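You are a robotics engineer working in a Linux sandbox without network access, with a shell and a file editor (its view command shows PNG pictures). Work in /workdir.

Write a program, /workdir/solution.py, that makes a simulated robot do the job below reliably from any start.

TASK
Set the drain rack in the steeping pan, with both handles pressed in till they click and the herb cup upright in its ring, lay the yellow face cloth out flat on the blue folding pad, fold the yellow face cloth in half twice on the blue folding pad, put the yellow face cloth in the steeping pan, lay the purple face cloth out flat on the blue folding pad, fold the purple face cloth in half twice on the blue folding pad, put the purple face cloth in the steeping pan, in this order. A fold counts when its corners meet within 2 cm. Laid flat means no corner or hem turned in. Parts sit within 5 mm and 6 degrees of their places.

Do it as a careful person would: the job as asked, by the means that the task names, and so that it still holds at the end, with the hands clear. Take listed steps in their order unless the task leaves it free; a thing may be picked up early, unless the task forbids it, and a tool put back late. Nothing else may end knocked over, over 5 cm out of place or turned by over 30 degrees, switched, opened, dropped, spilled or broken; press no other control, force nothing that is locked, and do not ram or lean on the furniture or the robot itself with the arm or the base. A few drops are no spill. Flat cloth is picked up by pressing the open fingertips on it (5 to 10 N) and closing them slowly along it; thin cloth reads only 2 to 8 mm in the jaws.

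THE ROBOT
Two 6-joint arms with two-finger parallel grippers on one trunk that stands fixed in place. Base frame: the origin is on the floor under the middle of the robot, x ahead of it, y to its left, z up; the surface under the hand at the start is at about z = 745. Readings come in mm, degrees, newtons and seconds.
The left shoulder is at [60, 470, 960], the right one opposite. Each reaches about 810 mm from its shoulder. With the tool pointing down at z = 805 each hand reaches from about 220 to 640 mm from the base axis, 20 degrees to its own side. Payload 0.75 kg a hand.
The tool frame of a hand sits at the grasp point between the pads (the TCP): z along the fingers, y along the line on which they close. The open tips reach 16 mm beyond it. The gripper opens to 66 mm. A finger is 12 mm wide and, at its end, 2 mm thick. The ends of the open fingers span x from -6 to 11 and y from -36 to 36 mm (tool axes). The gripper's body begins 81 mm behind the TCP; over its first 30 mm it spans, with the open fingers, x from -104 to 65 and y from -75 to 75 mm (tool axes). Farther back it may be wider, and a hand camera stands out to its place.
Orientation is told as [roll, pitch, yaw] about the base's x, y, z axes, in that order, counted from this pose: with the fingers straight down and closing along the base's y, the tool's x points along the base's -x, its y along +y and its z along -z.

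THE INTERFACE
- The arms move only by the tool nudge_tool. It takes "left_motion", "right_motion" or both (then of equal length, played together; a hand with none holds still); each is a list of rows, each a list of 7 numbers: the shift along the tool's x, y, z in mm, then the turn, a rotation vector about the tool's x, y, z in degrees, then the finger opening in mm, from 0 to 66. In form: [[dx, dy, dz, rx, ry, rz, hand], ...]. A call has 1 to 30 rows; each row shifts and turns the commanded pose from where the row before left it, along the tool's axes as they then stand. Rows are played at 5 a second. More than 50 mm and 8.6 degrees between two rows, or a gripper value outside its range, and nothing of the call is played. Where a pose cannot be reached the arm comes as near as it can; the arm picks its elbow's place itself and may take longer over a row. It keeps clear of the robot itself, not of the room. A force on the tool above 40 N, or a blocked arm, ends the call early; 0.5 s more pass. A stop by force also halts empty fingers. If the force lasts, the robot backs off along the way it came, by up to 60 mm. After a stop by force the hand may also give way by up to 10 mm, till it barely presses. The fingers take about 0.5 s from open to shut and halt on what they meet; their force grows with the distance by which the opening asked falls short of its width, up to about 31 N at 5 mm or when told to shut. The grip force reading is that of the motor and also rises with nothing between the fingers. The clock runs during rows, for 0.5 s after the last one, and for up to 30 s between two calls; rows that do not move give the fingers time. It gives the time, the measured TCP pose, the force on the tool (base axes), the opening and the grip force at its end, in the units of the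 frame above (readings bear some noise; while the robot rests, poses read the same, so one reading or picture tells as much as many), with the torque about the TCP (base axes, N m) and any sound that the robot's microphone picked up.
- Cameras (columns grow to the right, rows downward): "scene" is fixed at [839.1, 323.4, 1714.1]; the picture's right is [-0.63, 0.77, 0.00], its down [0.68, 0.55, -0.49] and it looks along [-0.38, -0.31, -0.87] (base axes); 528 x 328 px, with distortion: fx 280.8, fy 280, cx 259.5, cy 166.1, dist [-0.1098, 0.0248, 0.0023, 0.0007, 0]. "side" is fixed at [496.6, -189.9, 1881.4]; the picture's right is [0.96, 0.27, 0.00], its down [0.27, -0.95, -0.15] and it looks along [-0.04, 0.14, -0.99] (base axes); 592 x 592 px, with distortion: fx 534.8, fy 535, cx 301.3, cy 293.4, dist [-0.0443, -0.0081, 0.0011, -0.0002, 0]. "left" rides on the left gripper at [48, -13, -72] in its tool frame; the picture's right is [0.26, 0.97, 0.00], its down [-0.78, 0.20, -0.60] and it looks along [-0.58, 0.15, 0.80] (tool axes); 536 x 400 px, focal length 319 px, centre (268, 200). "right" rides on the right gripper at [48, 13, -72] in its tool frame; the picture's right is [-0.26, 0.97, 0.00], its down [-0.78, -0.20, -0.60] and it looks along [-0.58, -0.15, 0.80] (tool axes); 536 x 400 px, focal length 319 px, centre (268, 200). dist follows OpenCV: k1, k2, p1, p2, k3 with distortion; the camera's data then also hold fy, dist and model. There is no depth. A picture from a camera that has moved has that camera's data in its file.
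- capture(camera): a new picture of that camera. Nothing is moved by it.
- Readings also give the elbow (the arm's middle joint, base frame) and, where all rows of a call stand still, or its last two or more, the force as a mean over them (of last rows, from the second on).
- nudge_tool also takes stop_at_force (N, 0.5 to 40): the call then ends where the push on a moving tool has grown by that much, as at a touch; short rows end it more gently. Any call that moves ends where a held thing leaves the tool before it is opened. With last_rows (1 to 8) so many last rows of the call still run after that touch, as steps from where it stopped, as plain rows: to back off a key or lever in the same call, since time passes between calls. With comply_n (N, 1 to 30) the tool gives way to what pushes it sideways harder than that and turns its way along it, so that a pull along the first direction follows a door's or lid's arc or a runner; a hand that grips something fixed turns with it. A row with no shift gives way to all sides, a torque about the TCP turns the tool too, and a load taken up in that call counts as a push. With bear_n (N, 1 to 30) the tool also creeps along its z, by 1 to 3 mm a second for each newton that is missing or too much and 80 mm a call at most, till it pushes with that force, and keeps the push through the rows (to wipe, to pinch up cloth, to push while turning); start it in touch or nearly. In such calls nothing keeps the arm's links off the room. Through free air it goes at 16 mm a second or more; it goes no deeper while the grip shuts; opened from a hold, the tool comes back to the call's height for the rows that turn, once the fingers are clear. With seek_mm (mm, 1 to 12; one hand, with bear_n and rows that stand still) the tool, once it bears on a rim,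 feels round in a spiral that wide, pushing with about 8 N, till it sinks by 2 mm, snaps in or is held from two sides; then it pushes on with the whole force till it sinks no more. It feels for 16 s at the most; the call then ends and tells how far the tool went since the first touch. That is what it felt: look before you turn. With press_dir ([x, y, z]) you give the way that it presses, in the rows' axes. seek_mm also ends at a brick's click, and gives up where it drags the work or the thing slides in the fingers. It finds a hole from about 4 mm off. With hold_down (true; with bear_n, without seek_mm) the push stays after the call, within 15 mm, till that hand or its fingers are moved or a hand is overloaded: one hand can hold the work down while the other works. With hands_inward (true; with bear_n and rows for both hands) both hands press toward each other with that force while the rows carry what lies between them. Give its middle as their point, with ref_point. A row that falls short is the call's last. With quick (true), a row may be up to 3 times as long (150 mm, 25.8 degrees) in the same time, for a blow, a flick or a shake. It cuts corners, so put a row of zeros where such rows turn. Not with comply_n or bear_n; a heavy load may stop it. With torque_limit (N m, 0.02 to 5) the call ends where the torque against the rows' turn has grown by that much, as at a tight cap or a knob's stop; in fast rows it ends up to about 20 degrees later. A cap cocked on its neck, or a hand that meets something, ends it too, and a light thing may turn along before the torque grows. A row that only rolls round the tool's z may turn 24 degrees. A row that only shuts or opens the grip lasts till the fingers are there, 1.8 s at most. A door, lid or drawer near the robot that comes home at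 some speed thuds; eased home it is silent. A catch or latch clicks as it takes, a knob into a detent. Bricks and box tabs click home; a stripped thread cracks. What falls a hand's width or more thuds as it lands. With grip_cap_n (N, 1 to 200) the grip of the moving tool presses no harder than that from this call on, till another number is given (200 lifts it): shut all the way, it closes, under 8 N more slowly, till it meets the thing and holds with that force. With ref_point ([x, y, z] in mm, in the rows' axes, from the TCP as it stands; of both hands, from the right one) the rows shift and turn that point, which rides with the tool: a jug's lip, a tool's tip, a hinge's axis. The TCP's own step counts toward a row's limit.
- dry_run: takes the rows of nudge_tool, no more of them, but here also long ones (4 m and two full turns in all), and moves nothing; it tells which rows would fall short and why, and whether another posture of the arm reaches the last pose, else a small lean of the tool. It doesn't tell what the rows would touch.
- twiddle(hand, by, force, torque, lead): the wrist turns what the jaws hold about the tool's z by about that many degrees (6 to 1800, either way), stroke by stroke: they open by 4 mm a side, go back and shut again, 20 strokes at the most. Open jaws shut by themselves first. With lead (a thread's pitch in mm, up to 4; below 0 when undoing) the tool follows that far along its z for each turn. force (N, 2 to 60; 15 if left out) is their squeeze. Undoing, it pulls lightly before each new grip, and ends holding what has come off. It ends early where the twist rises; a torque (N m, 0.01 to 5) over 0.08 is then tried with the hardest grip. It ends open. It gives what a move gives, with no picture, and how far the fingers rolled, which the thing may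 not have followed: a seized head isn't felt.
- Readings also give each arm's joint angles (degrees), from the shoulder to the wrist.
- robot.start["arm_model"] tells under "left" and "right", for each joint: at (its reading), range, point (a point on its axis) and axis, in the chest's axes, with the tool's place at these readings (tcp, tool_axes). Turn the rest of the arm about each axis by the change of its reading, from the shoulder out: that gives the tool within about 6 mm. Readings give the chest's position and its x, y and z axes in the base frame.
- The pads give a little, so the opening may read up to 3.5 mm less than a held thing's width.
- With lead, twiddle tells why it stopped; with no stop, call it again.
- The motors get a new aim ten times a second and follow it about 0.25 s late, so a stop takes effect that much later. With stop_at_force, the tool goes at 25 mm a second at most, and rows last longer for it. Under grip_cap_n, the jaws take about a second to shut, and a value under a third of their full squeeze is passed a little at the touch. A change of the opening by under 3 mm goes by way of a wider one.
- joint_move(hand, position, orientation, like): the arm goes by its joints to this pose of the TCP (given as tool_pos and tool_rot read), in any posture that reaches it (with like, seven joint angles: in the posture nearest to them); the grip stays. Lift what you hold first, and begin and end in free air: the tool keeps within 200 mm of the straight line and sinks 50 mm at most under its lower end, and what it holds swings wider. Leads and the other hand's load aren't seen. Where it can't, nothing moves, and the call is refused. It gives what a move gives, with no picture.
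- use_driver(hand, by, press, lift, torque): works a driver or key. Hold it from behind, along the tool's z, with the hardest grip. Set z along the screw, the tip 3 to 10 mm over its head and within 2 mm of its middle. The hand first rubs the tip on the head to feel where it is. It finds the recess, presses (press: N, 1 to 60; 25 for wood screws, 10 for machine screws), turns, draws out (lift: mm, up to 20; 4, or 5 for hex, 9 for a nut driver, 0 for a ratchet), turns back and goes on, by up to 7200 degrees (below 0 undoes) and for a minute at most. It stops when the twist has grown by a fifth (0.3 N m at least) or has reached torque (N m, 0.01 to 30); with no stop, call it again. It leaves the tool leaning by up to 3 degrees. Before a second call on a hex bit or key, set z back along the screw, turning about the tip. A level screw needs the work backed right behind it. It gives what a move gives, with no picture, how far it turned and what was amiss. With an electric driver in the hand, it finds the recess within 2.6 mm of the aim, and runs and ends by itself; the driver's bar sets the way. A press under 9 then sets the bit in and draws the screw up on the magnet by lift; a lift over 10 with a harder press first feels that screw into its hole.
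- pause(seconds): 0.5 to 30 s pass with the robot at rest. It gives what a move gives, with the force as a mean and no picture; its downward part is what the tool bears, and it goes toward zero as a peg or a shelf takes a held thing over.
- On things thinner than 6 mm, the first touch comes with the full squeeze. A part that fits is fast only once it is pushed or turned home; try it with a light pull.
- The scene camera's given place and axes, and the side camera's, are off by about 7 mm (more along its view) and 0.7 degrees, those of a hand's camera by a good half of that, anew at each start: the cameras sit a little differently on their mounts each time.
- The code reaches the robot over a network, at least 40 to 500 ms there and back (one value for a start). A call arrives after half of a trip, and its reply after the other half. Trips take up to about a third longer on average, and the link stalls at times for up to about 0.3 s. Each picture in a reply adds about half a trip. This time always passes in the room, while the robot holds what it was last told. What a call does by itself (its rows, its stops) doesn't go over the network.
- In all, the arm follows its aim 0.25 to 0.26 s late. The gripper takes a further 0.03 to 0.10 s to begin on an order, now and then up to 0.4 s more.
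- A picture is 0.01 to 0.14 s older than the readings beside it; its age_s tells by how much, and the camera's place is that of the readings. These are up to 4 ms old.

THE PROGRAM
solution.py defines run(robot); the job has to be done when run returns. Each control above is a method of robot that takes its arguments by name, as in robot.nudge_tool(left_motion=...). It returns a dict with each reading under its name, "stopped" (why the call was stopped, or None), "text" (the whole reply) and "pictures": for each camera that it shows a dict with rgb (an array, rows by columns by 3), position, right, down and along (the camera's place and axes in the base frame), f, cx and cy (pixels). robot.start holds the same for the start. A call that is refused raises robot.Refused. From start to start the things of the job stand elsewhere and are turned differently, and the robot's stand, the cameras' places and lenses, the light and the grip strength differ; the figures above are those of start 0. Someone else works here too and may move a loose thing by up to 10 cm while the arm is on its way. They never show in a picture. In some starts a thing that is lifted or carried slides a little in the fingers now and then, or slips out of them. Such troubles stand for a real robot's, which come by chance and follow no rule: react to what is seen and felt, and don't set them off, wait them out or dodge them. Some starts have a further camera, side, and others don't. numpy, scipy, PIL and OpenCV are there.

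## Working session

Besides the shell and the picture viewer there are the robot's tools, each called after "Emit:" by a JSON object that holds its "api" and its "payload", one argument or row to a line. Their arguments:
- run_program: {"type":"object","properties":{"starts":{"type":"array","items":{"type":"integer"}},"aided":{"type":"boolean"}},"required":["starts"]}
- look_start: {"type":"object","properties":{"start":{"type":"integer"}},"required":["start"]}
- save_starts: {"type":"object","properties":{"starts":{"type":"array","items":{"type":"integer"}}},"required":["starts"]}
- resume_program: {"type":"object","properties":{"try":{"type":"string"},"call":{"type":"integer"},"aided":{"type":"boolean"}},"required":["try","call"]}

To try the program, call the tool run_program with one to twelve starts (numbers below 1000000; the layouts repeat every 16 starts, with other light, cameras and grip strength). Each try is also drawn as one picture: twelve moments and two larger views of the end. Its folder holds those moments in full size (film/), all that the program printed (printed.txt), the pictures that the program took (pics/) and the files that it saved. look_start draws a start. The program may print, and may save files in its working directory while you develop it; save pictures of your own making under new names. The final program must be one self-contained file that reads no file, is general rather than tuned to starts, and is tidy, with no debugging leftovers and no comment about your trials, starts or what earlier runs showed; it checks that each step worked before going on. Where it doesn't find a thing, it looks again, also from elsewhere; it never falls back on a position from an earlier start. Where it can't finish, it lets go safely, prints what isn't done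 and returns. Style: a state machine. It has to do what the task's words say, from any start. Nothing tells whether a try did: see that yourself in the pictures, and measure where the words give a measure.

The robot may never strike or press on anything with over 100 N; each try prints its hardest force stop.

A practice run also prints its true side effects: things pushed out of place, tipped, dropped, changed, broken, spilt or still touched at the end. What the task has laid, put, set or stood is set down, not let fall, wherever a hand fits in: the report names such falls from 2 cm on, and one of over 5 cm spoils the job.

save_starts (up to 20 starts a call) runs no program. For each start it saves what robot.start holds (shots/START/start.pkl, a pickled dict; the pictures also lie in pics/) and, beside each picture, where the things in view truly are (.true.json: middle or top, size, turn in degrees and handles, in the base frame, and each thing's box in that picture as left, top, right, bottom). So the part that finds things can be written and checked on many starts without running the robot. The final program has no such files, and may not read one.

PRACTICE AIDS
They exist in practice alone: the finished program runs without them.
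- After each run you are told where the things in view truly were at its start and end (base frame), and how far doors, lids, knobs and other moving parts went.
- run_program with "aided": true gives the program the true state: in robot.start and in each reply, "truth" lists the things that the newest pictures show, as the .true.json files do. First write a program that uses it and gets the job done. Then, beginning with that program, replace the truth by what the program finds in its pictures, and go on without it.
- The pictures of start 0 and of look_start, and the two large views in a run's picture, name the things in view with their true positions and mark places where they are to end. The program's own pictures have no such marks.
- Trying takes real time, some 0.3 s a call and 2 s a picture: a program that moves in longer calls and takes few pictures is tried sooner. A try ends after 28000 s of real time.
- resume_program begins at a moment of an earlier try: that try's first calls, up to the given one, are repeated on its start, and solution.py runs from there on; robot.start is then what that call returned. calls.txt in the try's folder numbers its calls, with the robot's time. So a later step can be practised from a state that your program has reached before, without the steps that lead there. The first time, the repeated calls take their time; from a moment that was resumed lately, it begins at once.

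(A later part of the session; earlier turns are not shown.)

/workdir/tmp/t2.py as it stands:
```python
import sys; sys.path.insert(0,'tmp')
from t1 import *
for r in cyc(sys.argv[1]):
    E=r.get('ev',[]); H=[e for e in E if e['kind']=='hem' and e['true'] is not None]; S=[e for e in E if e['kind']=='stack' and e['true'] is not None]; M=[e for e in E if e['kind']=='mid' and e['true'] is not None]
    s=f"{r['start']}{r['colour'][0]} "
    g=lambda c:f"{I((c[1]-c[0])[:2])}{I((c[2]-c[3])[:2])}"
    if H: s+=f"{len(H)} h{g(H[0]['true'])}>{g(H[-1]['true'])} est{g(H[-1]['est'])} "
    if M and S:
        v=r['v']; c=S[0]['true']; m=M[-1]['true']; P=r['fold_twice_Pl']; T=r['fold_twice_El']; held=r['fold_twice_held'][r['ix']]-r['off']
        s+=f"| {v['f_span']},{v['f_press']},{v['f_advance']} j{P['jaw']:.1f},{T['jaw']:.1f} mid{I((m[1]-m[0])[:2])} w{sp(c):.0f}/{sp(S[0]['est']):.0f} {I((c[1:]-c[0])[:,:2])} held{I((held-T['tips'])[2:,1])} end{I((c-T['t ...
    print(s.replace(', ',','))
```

```bash
cd /workdir && sed -n 268,380p src/75_cloth.py
```

```text
        """After a setback: lower whatever is still held, and let go."""
        held = {hand: level(hand.tips, PAD_Z + 25) for hand in self.body.hands if holds(hand)}
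        ways = {hand: [holding(hand, point, bearing(point - hand.shoulder))] for hand, point in held.items() if hand.tips[2] > point[2] + 15}
        if ways:
            self.body.travel(ways, speed=120, free=False)
        low = {hand: STRAIGHT_UP for hand in self.body.hands if hand.tips[2] < PAD_Z + 120 or hand.asked < 20}
        if low:
            self.let_go(low)
        self.place = np.mean(list(held.values()), 0) if ways else self.place

    # ---- laying it out

    def hang(self):
        """Let the cloth hang from one corner and trail it out over the pad, away from the pan."""
        body, options = self.body, []
        for corner in self.patch.corners:
            far = norm(corner.point - self.patch.middle)
            for hand in body.hands:
                plans = self.pinches(hand, corner, lambda azimuth: 0.15 * abs(abs(wrap(azimuth + 90 - bearing(corner.outward), 180)) - 45))
                if plans:
                    keen = 60 * corner.neatness + 0.3 * far - 0.2 * corner.angle - 0.3 * plans[0].cost + self.dice.uniform(0, 15 * self.misses)
                    if self.layered:
                        keen -= corner.point[0] + corner.point[1]
                    elif self.hung:
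                        keen += 0.2 * norm(corner.point - self.dropped)
                    options.append((keen + 100 * hand.sign, len(options), plans[0]))
        if not options:
            raise Setback(f"the {self.colour} cloth is out of reach")
        plan = max(options)[2]
        hand, other = plan.hand, body.other(plan.hand)
        self.pinch(plan)
        azimuth = -hand.sign * (15, 85)[self.hangs % 2]
        top = vec(self.pad.p[0] - 40, hand.sign * 20, PAD_Z + 420)
        self.hangs += 1
        self.carry({hand: [hand.pose.shifted(UP * 80), holding(hand, level(hand.tips, PAD_Z + 330), azimuth, 35), holding(hand, top, azimuth, 45)]},
                   speed=220, spin=38)
        body.go(other, other.viewpoint(top - UP * 250, 480, 38), speed=220, spin=38, opening=OPEN)
        self.hung = self.measure(hand, other)
        start = vec(top[0], self.pad.p[1] - 95, PAD_Z + self.hung + 20)
        end = vec(top[0], start[1] + self.hung + 70 if hand is body.left else 130, PAD_Z + 14)
        body.go(other, parked(other), speed=220, spin=38)
        self.carry({hand: [holding(hand, start, azimuth, 30), holding(hand, end + (0, -30, 12), azimuth, 20), holding(hand, end, azimuth, 20)]},
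                   speed=150)
        self.let_go({hand: self.exit_for(plan, azimuth, vec(0, 1, 0))})
        self.place, self.dropped = end - (0, self.hung / 2, 0), end

    def measure(self, hand, other):
        return float(np.clip(hanging_length(self.body.look(other), self.colour, hand.tips), 120, 390))

    @staticmethod
    def exit_for(plan, azimuth, way):
        """A long tab that points backward, when the hand draws the cloth along a way, is stroked out."""
        backward = turn(UP * (azimuth - plan.azimuth)) @ plan.inward @ way > 0.7
        return (28 * way, 1) if backward and not plan.over_hem else STRAIGHT_UP

    def choose_pair(self):
        """The two pinches that are most likely to be at the ends of one hem."""
        patch, options = self.patch, []
        for left, right in itertools.permutations(patch.corners, 2):
            length, slant = norm(left.point - right.point), abs(wrap(bearing(left.point - right.point) - 90))
            if 0.72 * SIDE < length < 1.2 * SIDE and slant < 105:
                score = left.neatness + right.neatness + math.exp(-((length - SIDE) / 35) ** 2) + math.exp(-(patch.stray(left, right) / 30) ** 2)
                farther = np.cross(left.point - right.point, patch.middle - left.point)[2] > 0
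                score += 0.4 * (farther != self.layered) + slant / (120 if self.idle == 2 and patch.area > 0.8 * SIDE ** 2 else -160)
                options.append((score + self.dice.uniform(0, 0.4 * self.misses), len(options), left, right))
        for score, _, left, right in sorted(options, reverse=True)[:5]:
            pair = self.pinch_pair(left, right) if score > 0.7 else None
            if pair:
                return pair
        return None

    def spread(self, pair):
        """Lift the cloth by two corners, and draw it onto the pad from the far side."""
        line = pair[0].corner.point - pair[1].corner.point
        width = (pair[0].anchor - pair[1].anchor) @ unit(line) + np.clip(SIDE - norm(line), 0, 20) + 2
        middle = self.pad.p[1] + np.clip(15 - self.pad.p[1], 0 if self.patch.area > 0.7 * SIDE ** 2 else 20, 25)
        hem = np.clip(300, self.pad.p[0] - PAD_HALF[0] + 16, self.pad.p[0] - PAD_HALF[0] + 30)
        drop = SIDE - np.mean([plan.tab for plan in pair])
        self.pinch(*pair)
        self.hung = 0.0
        lifts, draws, exits = {}, {}, {}
        for plan in pair:
            hand, azimuth = plan.hand, -plan.hand.sign * 90
            exits[hand] = self.exit_for(plan, azimuth, vec(-1, 0, 0))
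            end = vec(hem + np.clip(plan.tab, FLAP, 40), middle + hand.sign * width / 2, PAD_Z + 13)
            lifts[hand] = [hand.pose.shifted(UP * 50), holding(hand, vec(440, end[1], PAD_Z + drop + 70), azimuth, 35),
                           holding(hand, vec(hem + SIDE + 55, end[1], PAD_Z + drop + 25), azimuth, 35)]
            draws[hand] = [holding(hand, end + step, azimuth, 20) for step in ((30, 0, 16), (0, 0, 0))]
        self.carry(lifts, speed=190, spin=36)
        self.carry(draws, speed=130)
        self.let_go(exits)
        self.place = vec(hem + SIDE / 2, middle, PAD_Z)

    def on_pad(self):
        return np.all(np.abs(self.pad.inverse().apply(self.patch.rim)[:, :2]) < PAD_HALF + 3)

    def laid_out(self):
        """True if the cloth lies flat on the pad, and square enough to the robot for folding."""
        if not (self.patch.lies_flat() and self.on_pad()):
            return False
        _, far_right, far_left, _ = self.patch.quad()
        return abs(wrap(bearing(far_left.point - far_right.point) - 90)) < 12

    def start_over(self):
        """Have the folds undone, by taking up the uppermost layer alone."""
        self.layered, self.best, self.idle = True, 0.0, 0

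    def work_open(self):
        """One more move toward a flat cloth: a spread while spreads make headway, else a hang."""
        share = self.patch.area / SIDE ** 2
        if not self.misses:
            self.idle = 0 if share > self.best + (0.04 if share < 0.8 else 0.01) else self.idle + 1
            self.best = max(self.best, share)
```

```bash
cd /workdir && cat src/70_cloth_vision.py src/72_weave.py
```

```text
# ---------------------------------------------------------------- seeing a cloth

TOP_VIEW = Chart(vec(530, 0), vec(340, 720), 2.0)
CLOTH_Z = PAD_Z + 2
SIDE = 277.0


def robot_mask(picture):
    """The pixels that the robot's arms and fingers may cover."""
    mask = np.zeros(picture.rgb.shape[:2], np.uint8) if picture.tool is None else finger_mask(picture).astype(np.uint8)
    for *centre, radius in picture.balls:
        ray = centre - picture.pose.p
        if ray @ picture.pose.R[:, 2] > radius:
            across = Rotation.align_vectors([unit(ray)], [UP])[0].apply(circle(np.zeros(3), radius, 12))
            cv2.fillConvexPoly(mask, np.clip(picture.project(centre + across), -3000, 3000).astype(np.int32), 1)
    return mask > 0


def colour_field(picture, colour):
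    """Above zero where a pixel has the colour, and NaN where the robot hides what is there."""
    field = likeness(cv2.GaussianBlur(picture.rgb, (0, 0), 0.7), colour)
    return np.where(robot_mask(picture) & (field < 0.3), np.nan, field)


def enclosed(points):
    return cv2.contourArea(np.array(points)[:, :2].astype(np.float32))


class Corner:
    """A bend of an outline: where its edges meet, which way it points, and how like a cloth's own corner it is."""

    def __init__(self, rim, index):
        arms = [rim[(index + way * np.arange(3, 21)) % len(rim)] for way in (1, -1)]
        middles = [arm.mean(0) for arm in arms]
        ways = [unit(arm[-7:].mean(0) - arm[:7].mean(0)) for arm in arms]
        meeting = middles[0] + ways[0] * np.linalg.lstsq(np.transpose(ways), middles[1] - middles[0], rcond=1e-3)[0][0]
        bow = max(np.abs(np.cross(arm - middle, way)).max() for arm, middle, way in zip(arms, middles, ways))
        self.index = index
        self.angle = abs(angle_about(UP, *ways))
        self.outward = -unit(ways[0] + ways[1])
        self.bluntness = np.linalg.norm(rim - meeting, axis=1).min()
        self.point = meeting if self.bluntness < 6 else rim[index]
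        self.neatness = math.exp(-((self.angle - 90) / 22) ** 2 - (self.bluntness / 10) ** 2 - (bow / 5) ** 2)


class Patch:
    """The part of the worktop that has a colour in all pictures that show it."""

    def __init__(self, pictures, colour, z=CLOTH_Z):
        points = TOP_VIEW.points(z)
        field = np.fmin.reduce([sample(colour_field(picture, colour), picture.project(points)) for picture in pictures])
        mask = opened(np.nan_to_num(field, nan=-1) > 0, 1)
        mask = ndimage.binary_fill_holes(largest(cv2.morphologyEx(mask.astype(np.uint8), cv2.MORPH_CLOSE, disc(2))))
        self.cells = points[mask]
        self.area = len(self.cells) * TOP_VIEW.step ** 2
        self.unseen = points[mask & ndimage.binary_dilation(np.isnan(field) & ~mask, iterations=2)]
        self.inside = TOP_VIEW.step * (ndimage.distance_transform_edt(mask) - ndimage.distance_transform_edt(~mask))
        self.found = self.area > 2500
        if self.found:
            self.middle = self.cells.mean(0)
            self.rim = self.trace(mask, z)
            self.corners = [Corner(self.rim, index) for index in self.bends()]

    @staticmethod
    def trace(mask, z):
        """The outline, anticlockwise and in steps of 2 mm."""
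        cells = max(cv2.findContours(mask.astype(np.uint8), cv2.RETR_EXTERNAL, cv2.CHAIN_APPROX_NONE)[0], key=len)[::-1, 0]
        xy = ndimage.gaussian_filter1d(TOP_VIEW.place(cells), 1, axis=0, mode="wrap")
        run = np.cumsum(np.linalg.norm(xy - np.roll(xy, 1, 0), axis=1))
        steps = np.arange(0, run[-1], 2.0)
        return np.column_stack([*(np.interp(steps, run, part, period=run[-1]) for part in xy.T), np.full(len(steps), z)])

    def bends(self):
        ahead, back = (np.roll(self.rim, shift, 0) - self.rim for shift in (-13, 13))
        angles = np.degrees(np.arctan2(np.cross(ahead, back)[:, 2], (ahead * back).sum(1))) % 360
        return np.flatnonzero((angles == ndimage.minimum_filter1d(angles, 27, mode="wrap")) & (angles < 150))

    def depth(self, points):
        """How far points lie inside the outline."""
        return np.nan_to_num(sample(self.inside, TOP_VIEW.cell(points)), nan=-99)

    def stray(self, a, b):
        """How far the outline strays from the straight line between two corners, by the way round that strays less."""
        away = np.abs(np.cross(np.roll(self.rim, -a.index, 0) - a.point, unit(b.point - a.point))[:, 2])
        return min(part.max() for part in np.split(away, [(b.index - a.index) % len(away)]))

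    def quad(self):
        """The four corners that span the most of it, anticlockwise from the near right one; None if it has fewer."""
        four = max(itertools.combinations(self.corners, 4), key=lambda four: enclosed([c.point for c in four]), default=None)
        if four is None:
            return None
        first = int(np.argmin([corner.point[0] + corner.point[1] for corner in four]))
        return four[first:] + four[:first]

    def lies_flat(self):
        """True if the outline is a whole square with four sharp corners."""
        quad = self.quad()
        if quad is None or min(corner.neatness for corner in quad) < 0.3:
            return False
        points = np.array([corner.point for corner in quad])
        sides = np.linalg.norm(points - np.roll(points, 1, 0), axis=1)
        return sides.min() > max(0.915 * sides.max(), 0.92 * SIDE) and self.area > 0.955 * SIDE ** 2


def hanging_length(picture, colour, top):
    """How far a cloth hangs down from the point where it is held."""
    rows, columns = np.nonzero(opened(np.nan_to_num(colour_field(picture, colour), nan=-1) > 0.2, 2))
    if len(rows) < 50:
        return 0.0
    rays = picture.rays(np.column_stack([columns, rows]))
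    points = picture.pose.p + rays * ((rays[:, :2] @ (top - picture.pose.p)[:2]) / (rays[:, :2] ** 2).sum(1))[:, None]
    near = np.linalg.norm((points - top)[:, :2], axis=1) < 130
    return float(top[2] - points[near, 2].min(initial=top[2]))


def find_pad(pictures):
    """The pose of the blue pad, or None unless its outline shows whole."""
    patch = Patch(pictures, "blue", PAD_Z)
    if patch.area < 30000:
        return None
    centre, size, angle = cv2.minAreaRect(patch.rim[:, :2].astype(np.float32))
    if np.abs(vec(*size) - PAD_HALF.sum()).max() > 25:
        return None
    return Pose(vec(*centre, PAD_Z), turn(UP * wrap(angle, 90)))


# ---------------------------------------------------------------- finding a corner again by the cloth's pattern

SWATCH, SEARCH = 24, 40


def outline_corner(picture, colour, guess, axes):
    """Where one picture shows the outline's corner, near a guess and at its height; the axes run along its hems."""
    field, across, along = colour_field(picture, colour), np.arange(-36, 36.0, 0.5), np.arange(8, 33.0, 3)
    for _ in range(3):
        for hem, inward in (axes, axes[::-1]):
            values = sample(field, picture.project(guess + along[:, None, None] * hem + across[:, None] * inward))
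            first = np.argmax(ndimage.minimum_filter1d(np.nan_to_num(values), 5, origin=-2) > 0, 1)
            seen = (first > 4) & (values[np.arange(len(along)), first - 4] < 0)
            if seen.sum() < 5:
                return None
            slope = np.clip(np.polyfit(along[seen], across[first[seen]], 1)[0], -0.1, 0.1)
            guess = guess + inward * np.median(across[first[seen]] - slope * along[seen])
    return guess


def pattern(picture, cloth, middle, axes, half):
    """The cloth's mottle on a level grid of millimetres; zero where the picture shows something else."""
    steps = np.arange(-half, half + 1.0)
    pixels = picture.project(middle + np.dstack(np.meshgrid(steps, steps)) @ axes)
    shown = cv2.erode((sample(cloth, pixels) > 0.3).astype(np.uint8), disc(4)).astype(np.float32)
    bright = np.log(np.nan_to_num(sample(picture.rgb, pixels)).sum(-1) + 8).astype(np.float32)
    fine, coarse = (cv2.GaussianBlur(bright * shown, (0, 0), blur) / (cv2.GaussianBlur(shown, (0, 0), blur) + 1e-4)
                    for blur in (1.0, 4.0))
    mottle = (fine - coarse) * shown
    return np.tanh(mottle / (3 * np.abs(mottle).sum() / (shown.sum() + 1) + 1e-4)).astype(np.float32)


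class Swatch:
    """The pattern beside one corner of a flat cloth. It shows on both faces; axes run along the corner's two hems."""

    def __init__(self, pictures, colour, corner, axes):
        self.colour, self.patterns = colour, []
        self.INSET = vec(SWATCH + 4, SWATCH + 4)
        for picture in pictures:
            seen = outline_corner(picture, colour, corner, axes)
            if seen is not None:
                around = pattern(picture, colour_field(picture, colour), seen + self.INSET @ axes, axes, SWATCH + 10)
                self.patterns.append(around[10:-10, 10:-10])

    def find(self, pictures, guess, axes):
        """Where the corner lies now, near a guess and at its height; None if the pattern does not show there."""
        matches, middle = [(0, None)], guess + self.INSET @ axes
        for picture in pictures:
            cloth = colour_field(picture, self.colour)
            for angle in range(-12, 13, 2):
                turned = axes @ turn(UP * angle).T
                around = pattern(picture, cloth, middle, turned, SWATCH + SEARCH)
                for known in self.patterns:
                    _, score, _, at = cv2.minMaxLoc(cv2.matchTemplate(around, known, cv2.TM_CCORR_NORMED))
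                    matches.append((score, middle + (vec(*at) - SEARCH - self.INSET) @ turned))
        self.score, corner = max(matches, key=lambda match: match[0])
        return corner if self.score > 0.31 else None
```

```bash
cd /workdir && cat src/10_base.py src/25_body.py
```

```text
import collections
import enum
import itertools
import math

import cv2
import numpy as np
from scipy import ndimage
from scipy.optimize import least_squares
from scipy.spatial.transform import Rotation

UP = np.array([0.0, 0.0, 1.0])
FINGERS_DOWN = np.diag([-1.0, 1.0, -1.0])


# ---------------------------------------------------------------- geometry

def vec(*values):
    return np.array(values, float)


def norm(v):
    return float(np.linalg.norm(v))


def unit(v):
    v = np.asarray(v, float)
    return v / max(norm(v), 1e-9)


def level(point, z):
    return vec(point[0], point[1], z)


def heading(degrees):
    return vec(math.cos(math.radians(degrees)), math.sin(math.radians(degrees)), 0.0)


def bearing(v):
    return math.degrees(math.atan2(v[1], v[0]))


def wrap(degrees, period=360.0):
    return (degrees + period / 2) % period - period / 2


def turn(rotvec_degrees):
    return cv2.Rodrigues(np.radians(np.asarray(rotvec_degrees, float)))[0]


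def rotvec(matrix):
    return Rotation.from_matrix(matrix).as_rotvec(degrees=True)


class Pose:
    """A rigid placement: position p in mm, and axes in the columns of R."""

    def __init__(self, p, R):
        self.p = np.array(p, float)
        self.R = np.array(R, float)

    def __matmul__(self, other):
        return Pose(self.p + self.R @ other.p, self.R @ other.R)

    def inverse(self):
        return Pose(-self.R.T @ self.p, self.R.T)

    def apply(self, points):
        return np.asarray(points, float) @ self.R.T + self.p

    def shifted(self, shift):
        return Pose(self.p + shift, self.R)

    def toward(self, other, share):
        return Pose(self.p + share * (other.p - self.p), turn(share * rotvec(other.R @ self.R.T)) @ self.R)


WORLD = Pose(np.zeros(3), np.eye(3))


def tilted(azimuth, lean):
    """Tool axes with the fingers leant from straight down toward an azimuth, closing level across it."""
    return turn(UP * azimuth) @ turn([0, -lean, 0]) @ FINGERS_DOWN


def angle_about(axis, a, b):
    return math.degrees(math.atan2(np.cross(a, b) @ axis, a @ b))


class Picture:
    """An image with its lens and the pose of its camera (x right, y down, z along)."""

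    def __init__(self, data):
        self.rgb = np.ascontiguousarray(data["rgb"], np.uint8)
        axes = np.column_stack([data["right"], data["down"], data["along"]])
        self.pose = Pose(data["position"], Rotation.from_matrix(axes).as_matrix())
        self.K = np.array([[data["f"], 0, data["cx"] - 0.5], [0, data.get("fy", data["f"]), data["cy"] - 0.5], [0, 0, 1]])
        self.dist = np.array(data.get("dist", np.zeros(5)), float)

    def project(self, points, pose=None):
        pose = pose or self.pose
        q = (np.asarray(points, float) - pose.p) @ pose.R
        xy = q[..., :2] / np.maximum(q[..., 2:], 1.0)
        if self.dist.any():
            k1, k2, p1, p2, k3 = self.dist
            x, y = xy[..., 0], xy[..., 1]
            r2 = np.minimum(x * x + y * y, 2.0)
            gain = 1 + r2 * (k1 + r2 * (k2 + r2 * k3))
            xy = np.stack([x * gain + 2 * p1 * x * y + p2 * (r2 + 2 * x * x),
                           y * gain + p1 * (r2 + 2 * y * y) + 2 * p2 * x * y], -1)
        return xy * np.diag(self.K)[:2] + self.K[:2, 2]

    def rays(self, pixels):
        pixels = np.asarray(pixels, float)
        xy = cv2.undistortPoints(pixels.reshape(-1, 1, 2), self.K, self.dist).reshape(pixels.shape)
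        return np.concatenate([xy, np.ones(pixels.shape[:-1] + (1,))], -1) @ self.pose.R.T

    def at_height(self, pixels, z):
        rays = self.rays(pixels)
        return self.pose.p + rays * ((z - self.pose.p[2]) / np.minimum(rays[..., 2], -1e-3))[..., None]


# ---------------------------------------------------------------- moving

OPEN = 66.0
FINGER_TIP = vec(7.7, 33.4, 17.0)
TIP_MIDDLE = vec(3.5, 0.0, 16.5)
FRICTION = vec(0.18, 1.15, 0.62, 0.2, 0.33, 0.28)
LONGEST = 582.0


class Hand:
    """One arm: what it reads, what it was told, and where it truly is."""

    def __init__(self, side, start):
        self.side = side
        self.sign = 1 if side == "left" else -1
        self.shoulder = vec(*start["arm_model"][side]["point"][1]) + start["chest position"]
        self.errors = np.zeros(len(ERROR_SPREAD))
        self.friction = FRICTION.copy()
        self.droop = vec(0, -0.25, -0.1, 0, 0.05, 0)
        self.way = np.zeros(6)
        self.take(start)
        self.command = self.reading
        self.mount = self.reading.inverse() @ Picture(start["pictures"][side]).pose
        self.asked = min(self.opening, OPEN)
        self.goal = self.pose

    def take(self, reply):
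        angles = Rotation.from_euler("xyz", reply[self.side + "_tool_rot"], degrees=True)
        self.reading = Pose(reply[self.side + "_tool_pos"], angles.as_matrix() @ FINGERS_DOWN)
        self.opening = float(reply[self.side + "_opening"])
        self.force = vec(*reply.get(self.side + "_mean force", reply[self.side + "_ft_force"]))

    @property
    def pose(self):
        return true_tool(self.shoulder, self.reading, self.errors)

    def reading_for(self, pose):
        reading = pose
        for _ in range(4):
            found = true_tool(self.shoulder, reading, self.errors)
            reading = Pose(reading.p + pose.p - found.p, pose.R @ found.R.T @ reading.R)
        return reading

    def stretch(self, pose):
        """How far the wrist would be from the shoulder."""
        return norm(pose.p - HAND_LENGTH * pose.R[:, 2] - self.shoulder)

    def margin(self, pose):
        """How far a pose lies inside what the arm does with ease, in mm or degrees; below zero it lies outside."""
        points, axes = arm_frames(self.shoulder, pose)
        bend = angle_about(axes[4], axes[3], axes[5])
        return min(LONGEST - self.stretch(pose), norm((points[3] - self.shoulder)[:2]) - 150, bend - 20, 118 - bend,
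                   120 - abs(angle_about(axes[3], axes[1], axes[4])), 160 - abs(angle_about(axes[5], axes[4], pose.R[:, 1])))

    def balls(self, pose=None):
        """Rows of centre and radius that together enclose the arm."""
        pose = pose or self.pose
        shoulder, _, elbow, wrist = arm_frames(self.shoulder, pose)[0][:4]
        links = np.vstack([np.linspace(shoulder, elbow, 8), np.linspace(elbow, wrist, 8), np.linspace(wrist, pose.p, 7)[:4]])
        half = self.opening / 2
        gripper = np.array([(2, side * (half + flare), z, radius) for side in (-1, 1)
                            for flare, z, radius in ((1, 11, 9), (7, 0, 12), (12, -15, 17), (17, -35, 24), (10, -65, 36))]
                           + [(48, 0, -72, 36), (-70, 0, -96, 42), (0, 45, -96, 42), (0, -45, -96, 42)])
        return np.vstack([np.column_stack([links, np.full(len(links), 52.0)]),
                          np.column_stack([pose.apply(gripper[:, :3]), gripper[:, 3]])])

    @property
    def tips(self):
        return self.pose.apply(TIP_MIDDLE)

    def within_reach(self, pose):
        """The pose, drawn level toward the shoulder as far as the arm is too short for it."""
        wrist = pose.p - HAND_LENGTH * pose.R[:, 2] - self.shoulder
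        excess = norm(wrist[:2]) - math.sqrt(max((LONGEST + 3) ** 2 - wrist[2] ** 2, 0))
        return pose.shifted(-max(excess, 0) * unit(wrist * (1, 1, 0)))

    def between(self, a, b, count):
        """Poses from one to another; the tool swings about the upright the way that its wrist can go."""
        facings = [bearing(np.cross(pose.R[:, 1], UP)) for pose in (a, b)]
        outward = [bearing(pose.p - self.shoulder) for pose in (a, b)]
        swing = wrap(facings[1] - outward[1]) - wrap(facings[0] - outward[0]) + wrap(outward[1] - outward[0])
        unswung = Pose(b.p, turn(-UP * swing) @ b.R)
        poses = [(a.toward(unswung, share), share) for share in np.linspace(0, 1, count + 1)[1:]]
        return [Pose(pose.p, turn(UP * swing * share) @ pose.R) for pose, share in poses]

    def row_to(self, command, opening):
        step = self.command.inverse() @ command
        shift, spin = step.p, rotvec(step.R)
        shift, spin = shift * min(1, 49.5 / max(norm(shift), 1)), spin * min(1, 8.5 / max(norm(spin), 1))
        self.command = self.command @ Pose(shift, turn(spin))
        self.asked = float(np.clip(opening, 0, OPEN))
        return [*map(float, shift), *map(float, spin), self.asked]

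    def commands(self, poses, ease):
        """Commands that lead each joint by its friction, and at last let it rest where it is wanted."""
        result, before = [], self.reading
        for pose in poses:
            wanted = self.reading_for(pose)
            steps = joint_steps(self.shoulder, before, wanted)
            if np.abs(steps).max() > 0.02 or not result:
                self.way = np.clip(steps / 0.08, -1, 1)
            result.append(swung(self.shoulder, wanted, self.droop + self.friction * self.way))
            before = wanted
        self.goal = poses[-1]
        return result + ([result[-1], swung(self.shoulder, before, self.droop)] if ease else [])

    def learn(self):
        """After a free move, correct each joint's lead by what it fell short."""
        short = np.clip(joint_steps(self.shoulder, self.reading, self.reading_for(self.goal)), -1, 1)
        self.droop = np.clip(self.droop + 0.4 * short, -2.5, 2.5)
        self.friction = np.clip(self.friction + 0.3 * short * self.way, 0.3 * FRICTION, 2 * FRICTION)

    def aim(self, point, lean, toward=0.0, twist=0.0):
        """Tool axes at a point: leant away from the shoulder, that lean swung by toward, the tool turned by twist."""
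        outward = bearing(point - self.shoulder)
        return turn(heading(outward + toward + 90) * -lean) @ turn(UP * (outward + twist)) @ FINGERS_DOWN

    def viewpoint(self, point, distance, lean=0.0, toward=0.0, twist=0.0):
        """A pose from which the camera sees a point between the fingertips, leant more if the arm is too short."""
        sight = unit(TIP_MIDDLE - self.mount.p)
        while True:
            R = self.aim(point, lean, toward, twist)
            pose = Pose(point - R @ (self.mount.p + sight * distance), R)
            if self.stretch(pose) < LONGEST - 10 or lean > 60:
                return pose
            lean, toward = lean + 2, toward * 0.95


class Body:
    """Both arms and the cameras."""

    def __init__(self, robot):
        self.robot = robot
        self.left, self.right = Hand("left", robot.start), Hand("right", robot.start)
        self.hands = (self.left, self.right)
        self.fixed = [name for name in ("scene", "side") if name in robot.start["pictures"]]
        self.heard = ""

    def gap(self, poses):
        """The room left between the arms when they take these poses."""
        a, b = (hand.balls(poses.get(hand)) for hand in self.hands)
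        return float((np.linalg.norm(a[:, None, :3] - b[:, :3], axis=2) - a[:, 3:] - b[:, 3]).min())

    def other(self, hand):
        return self.right if hand is self.left else self.left

    def play(self, rows, **options):
        """Play rows for each hand named; tells why they were stopped, if they were."""
        for first in range(0, len(next(iter(rows.values()))), 30):
            motions = {hand.side + "_motion": part[first:first + 30] for hand, part in rows.items()}
            reply = self.robot.nudge_tool(**motions, **options)
            self.heard += reply["text"]
            for hand in self.hands:
                hand.take(reply)
                if hand.side + " hand out of reach" in reply["text"]:
                    hand.command = swung(hand.shoulder, hand.reading, hand.droop + 0.5 * hand.friction * hand.way)
                    hand.goal = hand.pose
            if reply["stopped"]:
                for hand in rows:
                    hand.command, hand.goal = hand.reading, hand.pose
                return reply["stopped"]
        return None

    def travel(self, ways, speed=170.0, spin=30.0, opening=None, ease=True, free=True, **options):
        """Lead each hand through its poses; the hands keep in step."""
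        starts = {hand: hand.pose for hand in ways}
        tracks = {hand: [] for hand in ways}
        for leg in range(max(map(len, ways.values()))):
            ends = {hand: way[min(leg, len(way) - 1)] for hand, way in ways.items()}
            seconds = 0.2
            for hand in ways:
                first = hand.between(starts[hand], ends[hand], 4)[0]
                seconds = max(seconds, 4 * norm(first.p - starts[hand].p) / speed,
                              4 * norm(rotvec(first.R @ starts[hand].R.T)) / spin)
            for hand in ways:
                tracks[hand] += map(hand.within_reach, hand.between(starts[hand], ends[hand], math.ceil(5 * seconds)))
            starts = ends
        rows = {hand: [hand.row_to(command, hand.asked if opening is None else opening)
                       for command in hand.commands(track, ease)] for hand, track in tracks.items()}
        stopped = self.play(rows, **options)
        if ease and free and not stopped:
            for hand in ways:
                hand.learn()
        return stopped

    def go(self, hand, *poses, **options):
        return self.travel({hand: poses}, **options)

    def settle(self, goals, within=1.0, tries=3):
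        """Repeat the last bit of a free move until the hands are where they should be."""
        for _ in range(tries):
            off = {hand: [pose] for hand, pose in goals.items() if norm((hand.pose.p - pose.p) * (1, 1, 0.3)) > within}
            if not off:
                break
            self.travel(off)

    def reset(self, hand, pose):
        """Go to a pose in free air by the joints, which also tells the command exactly."""
        command = hand.reading_for(pose)
        angles = Rotation.from_matrix(command.R @ FINGERS_DOWN).as_euler("xyz", degrees=True)
        reply = self.robot.joint_move(hand=hand.side, position=command.p.tolist(), orientation=angles.tolist())
        for each in self.hands:
            each.take(reply)
        hand.command, hand.goal = (hand.reading, hand.pose) if reply["stopped"] else (command, pose)

    def grip(self, hands, opening, seconds=0.2, **options):
        count = max(1, round(5 * seconds))
        return self.play({hand: [hand.row_to(hand.command, width) for width in np.linspace(hand.asked, opening, count + 1)[1:]]
                          for hand in hands}, **options)

    def look(self, source):
        """A new picture from a hand or a fixed camera, placed in the true frame."""
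        if isinstance(source, str):
            picture = Picture(self.robot.capture(camera=source)["pictures"][source])
            picture.tool = None
        else:
            picture = Picture(self.robot.capture(camera=source.side)["pictures"][source.side])
            source.reading = picture.reading = picture.pose @ source.mount.inverse()
            picture.tool, picture.opening = source.pose, source.opening
            picture.pose = picture.tool @ true_mount(source.mount, source.errors)
        picture.balls = np.vstack([hand.balls() for hand in self.hands if hand is not source])
        return picture
```

```bash
cd /workdir && cat tmp/t1.py tmp/t5.py | head -60; timeout 100 ./py tmp/t5.py 028 | cut -c1-220
```

```text
import pickle,glob,numpy as np,sys
I=lambda a:np.round(a).astype(int).tolist()
sp=lambda c:np.linalg.norm(c[:,None,:2]-c[None,:,:2],axis=2).max()
def cyc(run):
    for f in sorted(glob.glob('runs/%s_*/rec.pkl'%run)):
        for r in pickle.load(open(f,'rb'))[1:]:
            r['dir']=f.split('/')[1]; yield r
if __name__=='__main__':
  for r in cyc(sys.argv[1]):
    E=r.get('ev',[])
    for i,e in enumerate(E):
        if e['kind']!='scoop' or e['true'] is None: continue
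        b=[x for x in E[:i] if x['kind']=='stack'][-1]['true']; a=[x for x in E[i:] if x['kind'] in('stack','pan0')]
        s=f"{r['start']}{r['colour'][0]} c{r['v']['cap']} {e['v']} adv{e['adv']:.0f} got{(e['shut']-e['spot'])@e['inward']:.0f} jaw{e['jaw']:.1f} y{I((b-e['shut'])[:,1])} lift y{I((e['true']-e['tips'])[:,1])} z{I((e['true']-e['tips'])[:,2])} w{sp(b):.0f}"
        if a and a[0]['true'] is not None:
            s+=f">{sp(a[0]['true']):.0f} {'PAN lay%d'%r['v']['st_lay'] if a[0]['kind']=='pan0' else ''}"
        print(s.replace(', ',','))
import sys; sys.path.insert(0,'tmp')
from t1 import *
for r in cyc(sys.argv[1]):
    E=r.get('ev',[]); A=[i for i,e in enumerate(E) if e['kind']=='pan0' and e['true'] is not None]
    if not A: continue
    i=A[0]; e=E[i-1]; b=[x for x in E[:i] if x['kind']=='stack'][-1]['true']; a=E[i]['true']; T=r['stow_Er']['tips']; held=r['stow_held'][r['ix']]-r['off']
    v=r['v']; f=lambda c:f"x{I(c[:,0])} y{I(c[:,1])}"
    print(f"{r['start']}{r['colour'][0]} r{v['st_roll']},{v['st_lay']},{v['st_still']} a{e['adv']:.0f} pre {f(b-b.mean(0))} held {f(held-T)} end {f(a-T)} z{I(a[:,2]-r['shelf'][2])} {int(E[i]['ok'])}".replace(', ',','))
84y r27,17,0.4 a5 pre x[0,4,5,-10] y[2,-6,-8,12] held x[-35,-26,-22,-50] y[-1,-22,-28,-12] end x[-42,-43,-43,-57] y[2,-24,-29,-3] z[2,5,10,16] 1
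85y r27,17,0 a22 pre x[13,-5,-5,-3] y[14,-3,-11,-1] held x[-20,-40,-39,-39] y[-5,-17,-21,-11] end x[-19,-38,-39,-33] y[-17,-38,-47,-42] z[2,2,4,14] 1
85p r27,17,0.4 a0 pre x[0,0,4,-3] y[-3,-2,-3,9] held x[-29,-35,-33,-41] y[-22,-13,-17,-7] end x[-33,-32,-26,-38] y[-24,-27,-32,-22] z[-10,-2,0,11] 1
86y r27,27,0 a0 pre x[14,-2,-10,-3] y[-2,-2,-6,12] held x[-67,-32,-30,-38] y[57,-13,-28,-7] end x[-67,-34,-47,-42] y[58,-27,-36,-20] z[5,2,5,14] 0
86p r22,22,0.4 a10 pre x[0,5,1,-5] y[2,-11,2,8] held x[-35,-24,-40,-46] y[-24,-28,-20,-4] end x[-38,-32,-35,-44] y[-30,-45,-39,-33] z[-5,-2,6,17] 1
87y r27,17,0.4 a12 pre x[5,-1,-3,0] y[10,-8,-4,4] held x[-27,-23,-37,-39] y[-6,-27,-23,-2] end x[-27,-38,-42,-37] y[7,-21,-19,-15] z[2,2,7,14] 1
87p r22,12,0.4 a0 pre x[3,-4,-1,1] y[-2,-5,-2,10] held x[-24,-37,-34,-32] y[-16,-17,-8,2] end x[-15,-24,-26,-30] y[-13,-26,-26,-10] z[-10,-17,-5,7] 1
88y r27,17,0.4 a0 pre x[6,-4,-2,0] y[-3,-7,2,7] held x[-16,-18,-32,-29] y[-11,-30,-17,-7] end x[-21,-29,-27,-28] y[-35,-59,-53,-46] z[2,2,9,17] 1
89y r22,12,0.4 a22 pre x[4,0,-8,4] y[19,-12,-6,-1] held x[-26,-27,-38,-33] y[-12,-19,-23,-17] end x[-25,-24,-39,-31] y[-24,-55,-50,-40] z[2,2,2,17] 1
89p r22,22,0.4 a5 pre x[2,-2,4,-4] y[-1,-3,-8,11] held x[-34,-37,-30,-40] y[-6,-17,-18,-11] end x[-33,-34,-26,-37] y[-12,-24,-30,-23] z[2,4,-2,18] 1
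90y r22,12,0.4 a22 pre x[5,-1,-8,4] y[17,-1,-8,-7] held x[-33,-37,-37,-36] y[-4,-13,-25,-16] end x[-35,-36,-45,-34] y[-22,-45,-47,-44] z[2,2,9,14] 1
90p r22,12,0 a10 pre x[3,1,-6,1] y[3,-7,-5,8] held x[-32,-31,-37,-44] y[-6,-17,-24,-3] end x[-25,-30,-43,-42] y[-15,-23,-36,-25] z[-1,1,13,38] 1
91y r27,27,0.4 a7 pre x[15,-3,-5,-7] y[7,-4,-10,7] held x[-21,-40,-39,-39] y[-6,-17,-22,-7] end x[-22,-41,-43,-43] y[-26,-36,-41,-25] z[2,2,7,17] 1
91p r27,17,0 a6 pre x[-4,4,2,-2] y[2,-6,-2,6] held x[-40,-21,-34,-37] y[-15,-25,-16,-6] end x[-41,-24,-31,-35] y[-21,-39,-35,-27] z[0,5,12,20] 1
92y r22,22,0 a22 pre x[4,-6,-8,10] y[20,-11,-9,1] held x[-70,-22,-45,-27] y[48,-28,-20,-13] end x[-70,-38,-47,-29] y[49,-52,-39,-39] z[5,6,9,15] 0
92p r22,22,0 a15 pre x[-5,2,-7,9] y[10,-11,-4,5] held x[-43,-34,-45,-31] y[-8,-22,-24,-7] end x[-33,-18,-29,-22] y[-33,-56,-50,-46] z[-5,-13,-9,12] 1
93y r27,27,0.4 a22 pre x[4,2,-5,-2] y[16,-16,-3,2] held x[-38,-25,-47,-45] y[-2,-22,-16,-10] end x[-39,-43,-49,-43] y[-7,-44,-29,-26] z[2,2,8,15] 1
93p r22,22,0 a22 pre x[-6,9,-1,-1] y[18,-16,-1,0] held x[-35,-31,-46,-46] y[-19,-28,-23,-6] end x[-38,-28,-41,-42] y[-23,-60,-38,-39] z[0,-10,2,13] 0
94y r22,22,0.4 a11 pre x[6,-3,-8,4] y[7,-7,-4,4] held x[-30,-34,-43,-27] y[-9,-26,-25,-17] end x[-29,-38,-46,-33] y[-37,-50,-46,-40] z[2,8,10,22] 1
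94p r22,22,0.4 a22 pre x[-3,0,-2,6] y[15,-10,-4,-2] held x[-43,-33,-44,-35] y[-11,-30,-24,-23] end x[-42,-33,-38,-30] y[-23,-58,-49,-45] z[-4,0,6,16] 0
95y r22,22,0.4 a0 pre x[17,-3,-11,-4] y[4,-8,0,4] held x[-21,-29,-44,-37] y[-9,-31,-28,-17] end x[-17,-38,-47,-37] y[-39,-51,-37,-36] z[2,4,7,18] 1
95p r22,12,0.4 a12 pre x[-4,3,-5,6] y[10,0,-8,-2] held x[-24,-26,-34,-24] y[-24,-14,-20,-4] end x[-24,-16,-24,-18] y[-37,-50,-54,-44] z[0,5,6,20] 1
```

```bash
cd /workdir && cat dv.py tmp/v.py tmp/f2.py fake.py; timeout 100 ./py tmp/t2.py 028 | cut -c1-220
```

```text
from dev import *
for f in sorted(glob.glob('/workdir/src/[2-9]*.py')): exec(open(f).read())
from dv import *
import sys
run,lo,hi=sys.argv[1],int(sys.argv[2]),int(sys.argv[3])
cam=sys.argv[4].split(',') if len(sys.argv)>4 and sys.argv[4]!='-' else None
P=pics(run,lo,hi,cam)
cols=int(sys.argv[5]) if len(sys.argv)>5 else 4
w=int(sys.argv[6]) if len(sys.argv)>6 else 380
showp(P[:24],cols,w); print(len(P))
from dev import *
for f in sorted(glob.glob('/workdir/src/[2-9]*.py')): exec(open(f).read())
from fake import *
import time,dv
Swatch.find=lambda s,P,g,ax:g
for pad in((495,5),(445,55),(445,-95)):
    f,b,W=setup(pad); px,py=pad; my=py+np.clip(15-py,0,25); nx=np.clip(300,px-169,px-155); W.shelf=W.shelf.shifted(UP*10)
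    def do(name,poly,fn,d=480):
        f.poly=poly; W.place=vec(*np.mean(poly,0),749); n=f.n
        try: f.stat={}; W.inspect(d); t1=f.t; k=f.n-n; r=fn()
        except Setback as e: print('SETBACK',e); r=None
        print(pad,name,k,len(W.patch.unseen),f'{f.t-t1:.0f}s',{k:(v[0],v[1]-n) for k,v in f.stat.items()},r if r is None else np.round(r).tolist())
    do('fold1',rect(nx+137,my,275,275,0),W.fold_once)
    do('gaps',rect(nx+69,my,137,275,0),W.first_gaps,350)
    do('even',rect(nx+69,my,137,275,0),lambda:W.even_hem(vec(10,5,12,-4).reshape(2,2)),350)
    do('fold2',rect(nx+69,my,137,275,0),W.fold_twice,350); y=W.corners[1][1]+70
    do('gap2',rect(nx+69,y,137,140,0),W.second_gap,350); print(W.corners.round(),W.best_stroke())
    do('even2',rect(nx+69,y,137,140,0),lambda:W.even_corners(vec(3,-10,0)),350)
    W.st_roll=W.st_lay=27; W.st_still=.4; W.st_short=-6
    do('stow',rect(nx+69,y,137,140,0),W.stow,350)
    do('pan',rect(px+50,py-335,137,140,0),lambda:(W.lies_in_pan(),W.second_gap()),400)
from dv import *
import pickle
class Fake:
    """kinematic stand-in: perfect arms, a scripted flat polygon for the cloth"""
    class Refused(Exception): pass
    def __init__(s,pad,colour='yellow'):
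        s.start=pickle.load(open('/workdir/shots/0/start.pkl','rb')); s.pad=vec(*pad,PAD_Z); s.colour=colour; s.poly=None; s.t=0; s.n=0
        s.T={h:tool(s.start,h) for h in('left','right')}; s.o={h:66. for h in s.T}
        s.mount={h:s.T[h].inverse()@Picture(s.start['pictures'][h]).pose for h in s.T}; s.body=None; s.stat={}; s.posts=[]
    def reply(s):
        r={'stopped':None,'text':'','clock':s.t}
        for h,T in s.T.items():
            r[h+'_tool_pos']=T.p.tolist(); r[h+'_tool_rot']=Rotation.from_matrix(T.R@FINGERS_DOWN).as_euler('xyz',degrees=True).tolist(); r[h+'_opening']=max(s.o[h],3); r[h+'_ft_force']=[0,0,0]; r[h+'_finger_force']=0
        return r
    def note(s,k,v): 
        if v<s.stat.get(k,(1e9,))[0]: s.stat[k]=(round(v),s.n)
    def nudge_tool(s,**kw):
        s.n+=1; rows={h:kw[h+'_motion'] for h in s.T if h+'_motion' in kw}; n={len(r) for r in rows.values()}; assert len(n)==1 and max(n)<=30,n
        for i in range(max(n)):
            for h,r in rows.items():
                assert np.isfinite(r[i]).all() and 0<=r[i][6]<=66
                s.T[h]=s.T[h]@Pose(r[i][:3],turn(r[i][3:6])); s.o[h]=r[i][6]
            H={hand:s.T[hand.side] for hand in s.body.hands}
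            for hand in H: hand.opening=s.o[hand.side]
            s.note('gap',s.body.gap(H))
            for hand,T in H.items():
                s.note('margin',hand.margin(T)); s.note('clear',clearance(T.shifted(UP*24),s.o[hand.side],[(x,y,z+24,r) for x,y,z,r in s.posts]))
        s.t+=0.2*max(n)+0.8; return s.reply()
    def joint_move(s,hand,position,orientation,**k):
        s.T[hand]=Pose(position,Rotation.from_euler('xyz',orientation,degrees=True).as_matrix()@FINGERS_DOWN); return s.reply()
    def capture(s,camera):
        d=dict(s.start['pictures'][camera]); s.t+=0.4
        if camera in s.T:
            P=s.T[camera]@s.mount[camera]; d.update(position=P.p,right=P.R[:,0],down=P.R[:,1],along=P.R[:,2])
        p=Picture(d); im=np.full(p.rgb.shape,110,np.uint8)
        def fill(poly,c):
            poly=np.array(poly,float); poly=np.vstack([np.linspace(a,b,12) for a,b in zip(poly,np.roll(poly,-1,0))])
            cv2.fillPoly(im,[(np.clip(p.project(np.column_stack([poly,np.full(len(poly),751)])),-4000,4000)*8).astype(np.int32)],c,shift=3)
        fill([s.pad[:2]+PAD_HALF*k for k in((1,1),(1,-1),(-1,-1),(-1,1))],(50,90,120))
        if s.poly is not None: fill(s.poly,(170,135,15) if s.colour=='yellow' else (100,55,115))
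        d['rgb']=im; return {'pictures':{camera:d},'text':''}
def setup(pad,colour='yellow'):
    f=Fake(pad,colour); b=Body(f); f.body=b
    for h in b.hands: h.friction*=0.01; h.droop*=0; h.learn=lambda:None; b.reset(h,parked(h))
    rack=Pose(f.pad+vec(50,-335,0),turn(UP*90)); 
    posts=[(*rack.apply(s+SEATED_TOP),14) for s in SOCKETS]+[(*rack.apply(RING+UP*46),18)]+[(*p,5) for p in rack.apply(rectangle(RIM_INNER+4,RIM_Z-PAD_Z,8)[0])]
    f.posts=posts
    return f,b,Laundry(b,Pose(f.pad,np.eye(3)),colour,rack,posts)
def rect(x,y,w,h,a=0): return [(vec(x,y,0)+turn(UP*a)@vec(i*w/2,j*h/2,0))[:2] for i,j in((-1,-1),(1,-1),(1,1),(-1,1))]
84y 1 h[6,-8][4,-7]>[6,-8][4,-7] est[2,-10][1,-6] | 54,7,3 j4.4,4.1 mid[6,-8] w16/13 [[7,-10],[7,-11],[3,4]] held[-24,-11] end[-15,-25,-26,-11]
84p 4 h[11,-12][3,-10]>[4,-13][-1,-15] est[1,-11][-1,-15] | 54,7,3 j3.8,3.7 mid[4,-12] w46/10 [[17,-43],[4,-8],[12,-5]] held[-17,-14] end[-11,-54,-19,-16]
84p 2 h[-19,-13][-19,-17]>[-8,-10][-6,-11] est[-4,-11][-3,-9] | 54,5,6 j7.0,6.5 mid[-10,-7] w118/14 [[-14,-11],[-11,-25],[66,64]] held[-16,61] end[-5,-16,-30,59]
84p 
85y 3 h[-19,-9][-27,-21]>[-16,-9][1,-15] est[-2,-10][-4,-9] | 54,5,6 j4.3,4.3 mid[-14,3] w20/20 [[-17,1],[-14,4],[-7,18]] held[-22,-8] end[-27,-26,-23,-9]
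85p 2 h[2,-10][0,-15]>[3,-8][6,-11] est[1,-10][1,-8] | 54,5,0 j4.5,4.0 mid[1,4] w21/16 [[1,3],[11,4],[6,20]] held[-17,-1] end[-22,-19,-18,-2]
86y 2 h[-20,-8][-22,-12]>[-15,-13][-16,-11] est[2,-14][-5,-8] | 54,7,3 j3.9,3.5 mid[-16,2] w23/21 [[-16,3],[-13,-10],[2,7]] held[-34,-19] end[-30,-27,-40,-23]
86p 2 h[2,-7][-3,-8]>[3,-12][-2,-9] est[-1,-11][2,-7] | 54,5,0 j3.7,3.7 mid[5,-1] w32/28 [[8,-11],[3,5],[-1,20]] held[-20,-4] end[-25,-36,-20,-5]
87y 2 h[-14,-12][-9,-11]>[-14,-12][-2,-8] est[-3,-11][-1,-12] | 54,5,0 j4.0,3.9 mid[-14,1] w27/24 [[-17,-2],[-19,10],[-15,22]] held[-9,4] end[-18,-20,-8,4]
87p 2 h[-5,-11][-15,-24]>[-3,-10][-6,-16] est[-2,-9][-6,-14] | 54,7,3 j4.6,4.6 mid[-3,2] w19/17 [[-4,2],[0,5],[5,18]] held[-16,-6] end[-23,-21,-18,-5]
88y 4 h[-21,-12][-26,-19]>[-6,-8][-21,-12] est[3,-9][-4,-6] 
88p 1 h[-56,7][-28,-9]>[-56,7][-28,-9] est[-46,-1][-18,-1] 
88p 
89y 3 h[-11,-12][-7,-11]>[-10,-12][1,-9] est[-2,-10][-4,-14] | 54,7,3 j3.9,3.1 mid[-9,-2] w127/24 [[-9,-4],[-32,121],[-14,18]] held[100,-8] end[-17,-21,104,1]
89y 3 h[-16,-3][-30,-15]>[-9,-12][-22,-14] est[-2,-10][4,1] 
89y 2 h[-17,-8][-21,-13]>[-11,-9][-15,-11] est[-2,-12][-5,-5] | 54,5,6 j4.4,4.3 mid[-10,-1] w23/21 [[-11,-7],[-21,9],[-3,13]] held[-10,-9] end[-21,-28,-12,-8]
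89p 2 h[-3,-5][10,-7]>[3,-3][1,-10] est[-2,-13][-5,-11] | 54,5,6 j4.3,4.3 mid[3,7] w22/20 [[-2,5],[4,3],[-3,22]] held[-25,-6] end[-29,-24,-26,-7]
90y 2 h[2,-12][-5,-18]>[3,-11][5,-12] est[0,-10][-2,-12] | 54,7,3 j4.1,3.4 mid[2,-9] w164/11 [[3,-9],[8,-1],[-31,151]] held[-10,140] end[-11,-20,-12,140]
90y 3 h[-10,-13][-21,-16]>[-9,-13][-9,-15] est[-2,-11][-2,-12] | 54,5,0 j3.3,3.1 mid[-10,-11] w18/16 [[-11,-11],[-17,-7],[-4,-1]] held[-12,-5] end[-6,-17,-13,-7]
90p 3 h[-13,-11][-15,-11]>[-1,-12][-3,-12] est[1,-15][-2,-12] | 66,5,0 j3.8,3.7 mid[-1,-11] w15/14 [[-2,-10],[-10,-7],[-2,5]] held[-11,-2] end[-8,-18,-15,-3]
91y 3 h[-21,-14][-23,-24]>[-16,-15][-9,-15] est[-1,-14][-1,-11] | 66,5,0 j4.6,4.5 mid[-21,5] w26/20 [[-21,5],[-20,7],[-13,23]] held[-31,-15] end[-38,-33,-31,-15]
91p 1 h[4,-10][1,-7]>[4,-10][1,-7] est[1,-10][0,-8] | 54,5,6 j4.5,4.5 mid[4,-3] w18/17 [[4,-5],[0,1],[0,13]] held[-12,-3] end[-17,-22,-16,-4]
92y 8 h[-35,-8][-25,-15]>[-13,-10][-21,-14] est[-6,-9][-7,-14] | 54,5,6 j4.2,3.6 mid[-12,-10] w23/15 [[-16,-12],[-19,-11],[4,-7]] held[-14,7] end[-4,-16,-15,-11]
92p 3 h[6,-11][-25,-19]>[5,-10][-18,-14] est[2,-14][-7,-9] | 66,5,0 j4.2,4.2 mid[6,-10] w25/20 [[7,-18],[1,-13],[23,-1]] held[-26,-6] end[-15,-33,-28,-16]
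93y 2 h[-49,-6][5,-14]>[-47,-12][0,-8] est[-1,-14][-1,-11] | 54,5,6 j4.4,4.3 mid[-40,3] w46/22 [[-40,0],[-42,16],[-39,25]] held[-7,2] end[-23,-23,-7,2]
93p 2 h[2,-3][-12,-15]>[3,-5][-2,-13] est[-1,-9][-3,-11] | 54,5,6 j4.1,4.0 mid[4,-3] w35/33 [[11,-26],[4,-1],[8,9]] held[-19,-11] end[-18,-44,-19,-9]
94y 2 h[-13,-10][-22,-18]>[-4,-9][-14,-17] est[-4,-12][-3,-11] | 54,7,3 j6.5,6.4 mid[-4,-7] w23/24 [[-9,-14],[-15,-17],[8,-20]] held[-22,-8] end[-9,-23,-26,-29]
94p 4 h[-15,-6][-38,-13]>[-3,-13][-33,-3] est[-1,-10][-29,4] 
94p 2 h[-17,-13][-17,-16]>[-12,-10][-13,-10] est[-4,-12][-3,-9] | 66,5,0 j4.2,4.0 mid[-8,0] w24/24 [[-5,-12],[-9,-2],[1,11]] held[-12,-6] end[-19,-31,-21,-8]
95y 2 h[-19,-16][-8,-24]>[-23,-11][-2,-16] est[-5,-8][-4,-14] | 54,5,0 j4.4,4.3 mid[-22,-1] w29/14 [[-23,-5],[-28,6],[-22,10]] held[-7,-3] end[-12,-17,-6,-2]
95p 4 h[0,-8][-19,-12]>[3,-11][-14,-10] est[-1,-12][-7,-8] | 54,5,6 j6.7,6.1 mid[5,-7] w26/23 [[5,-11],[-2,-19],[16,-21]] held[7,30] end[-24,-35,-43,-45]
```

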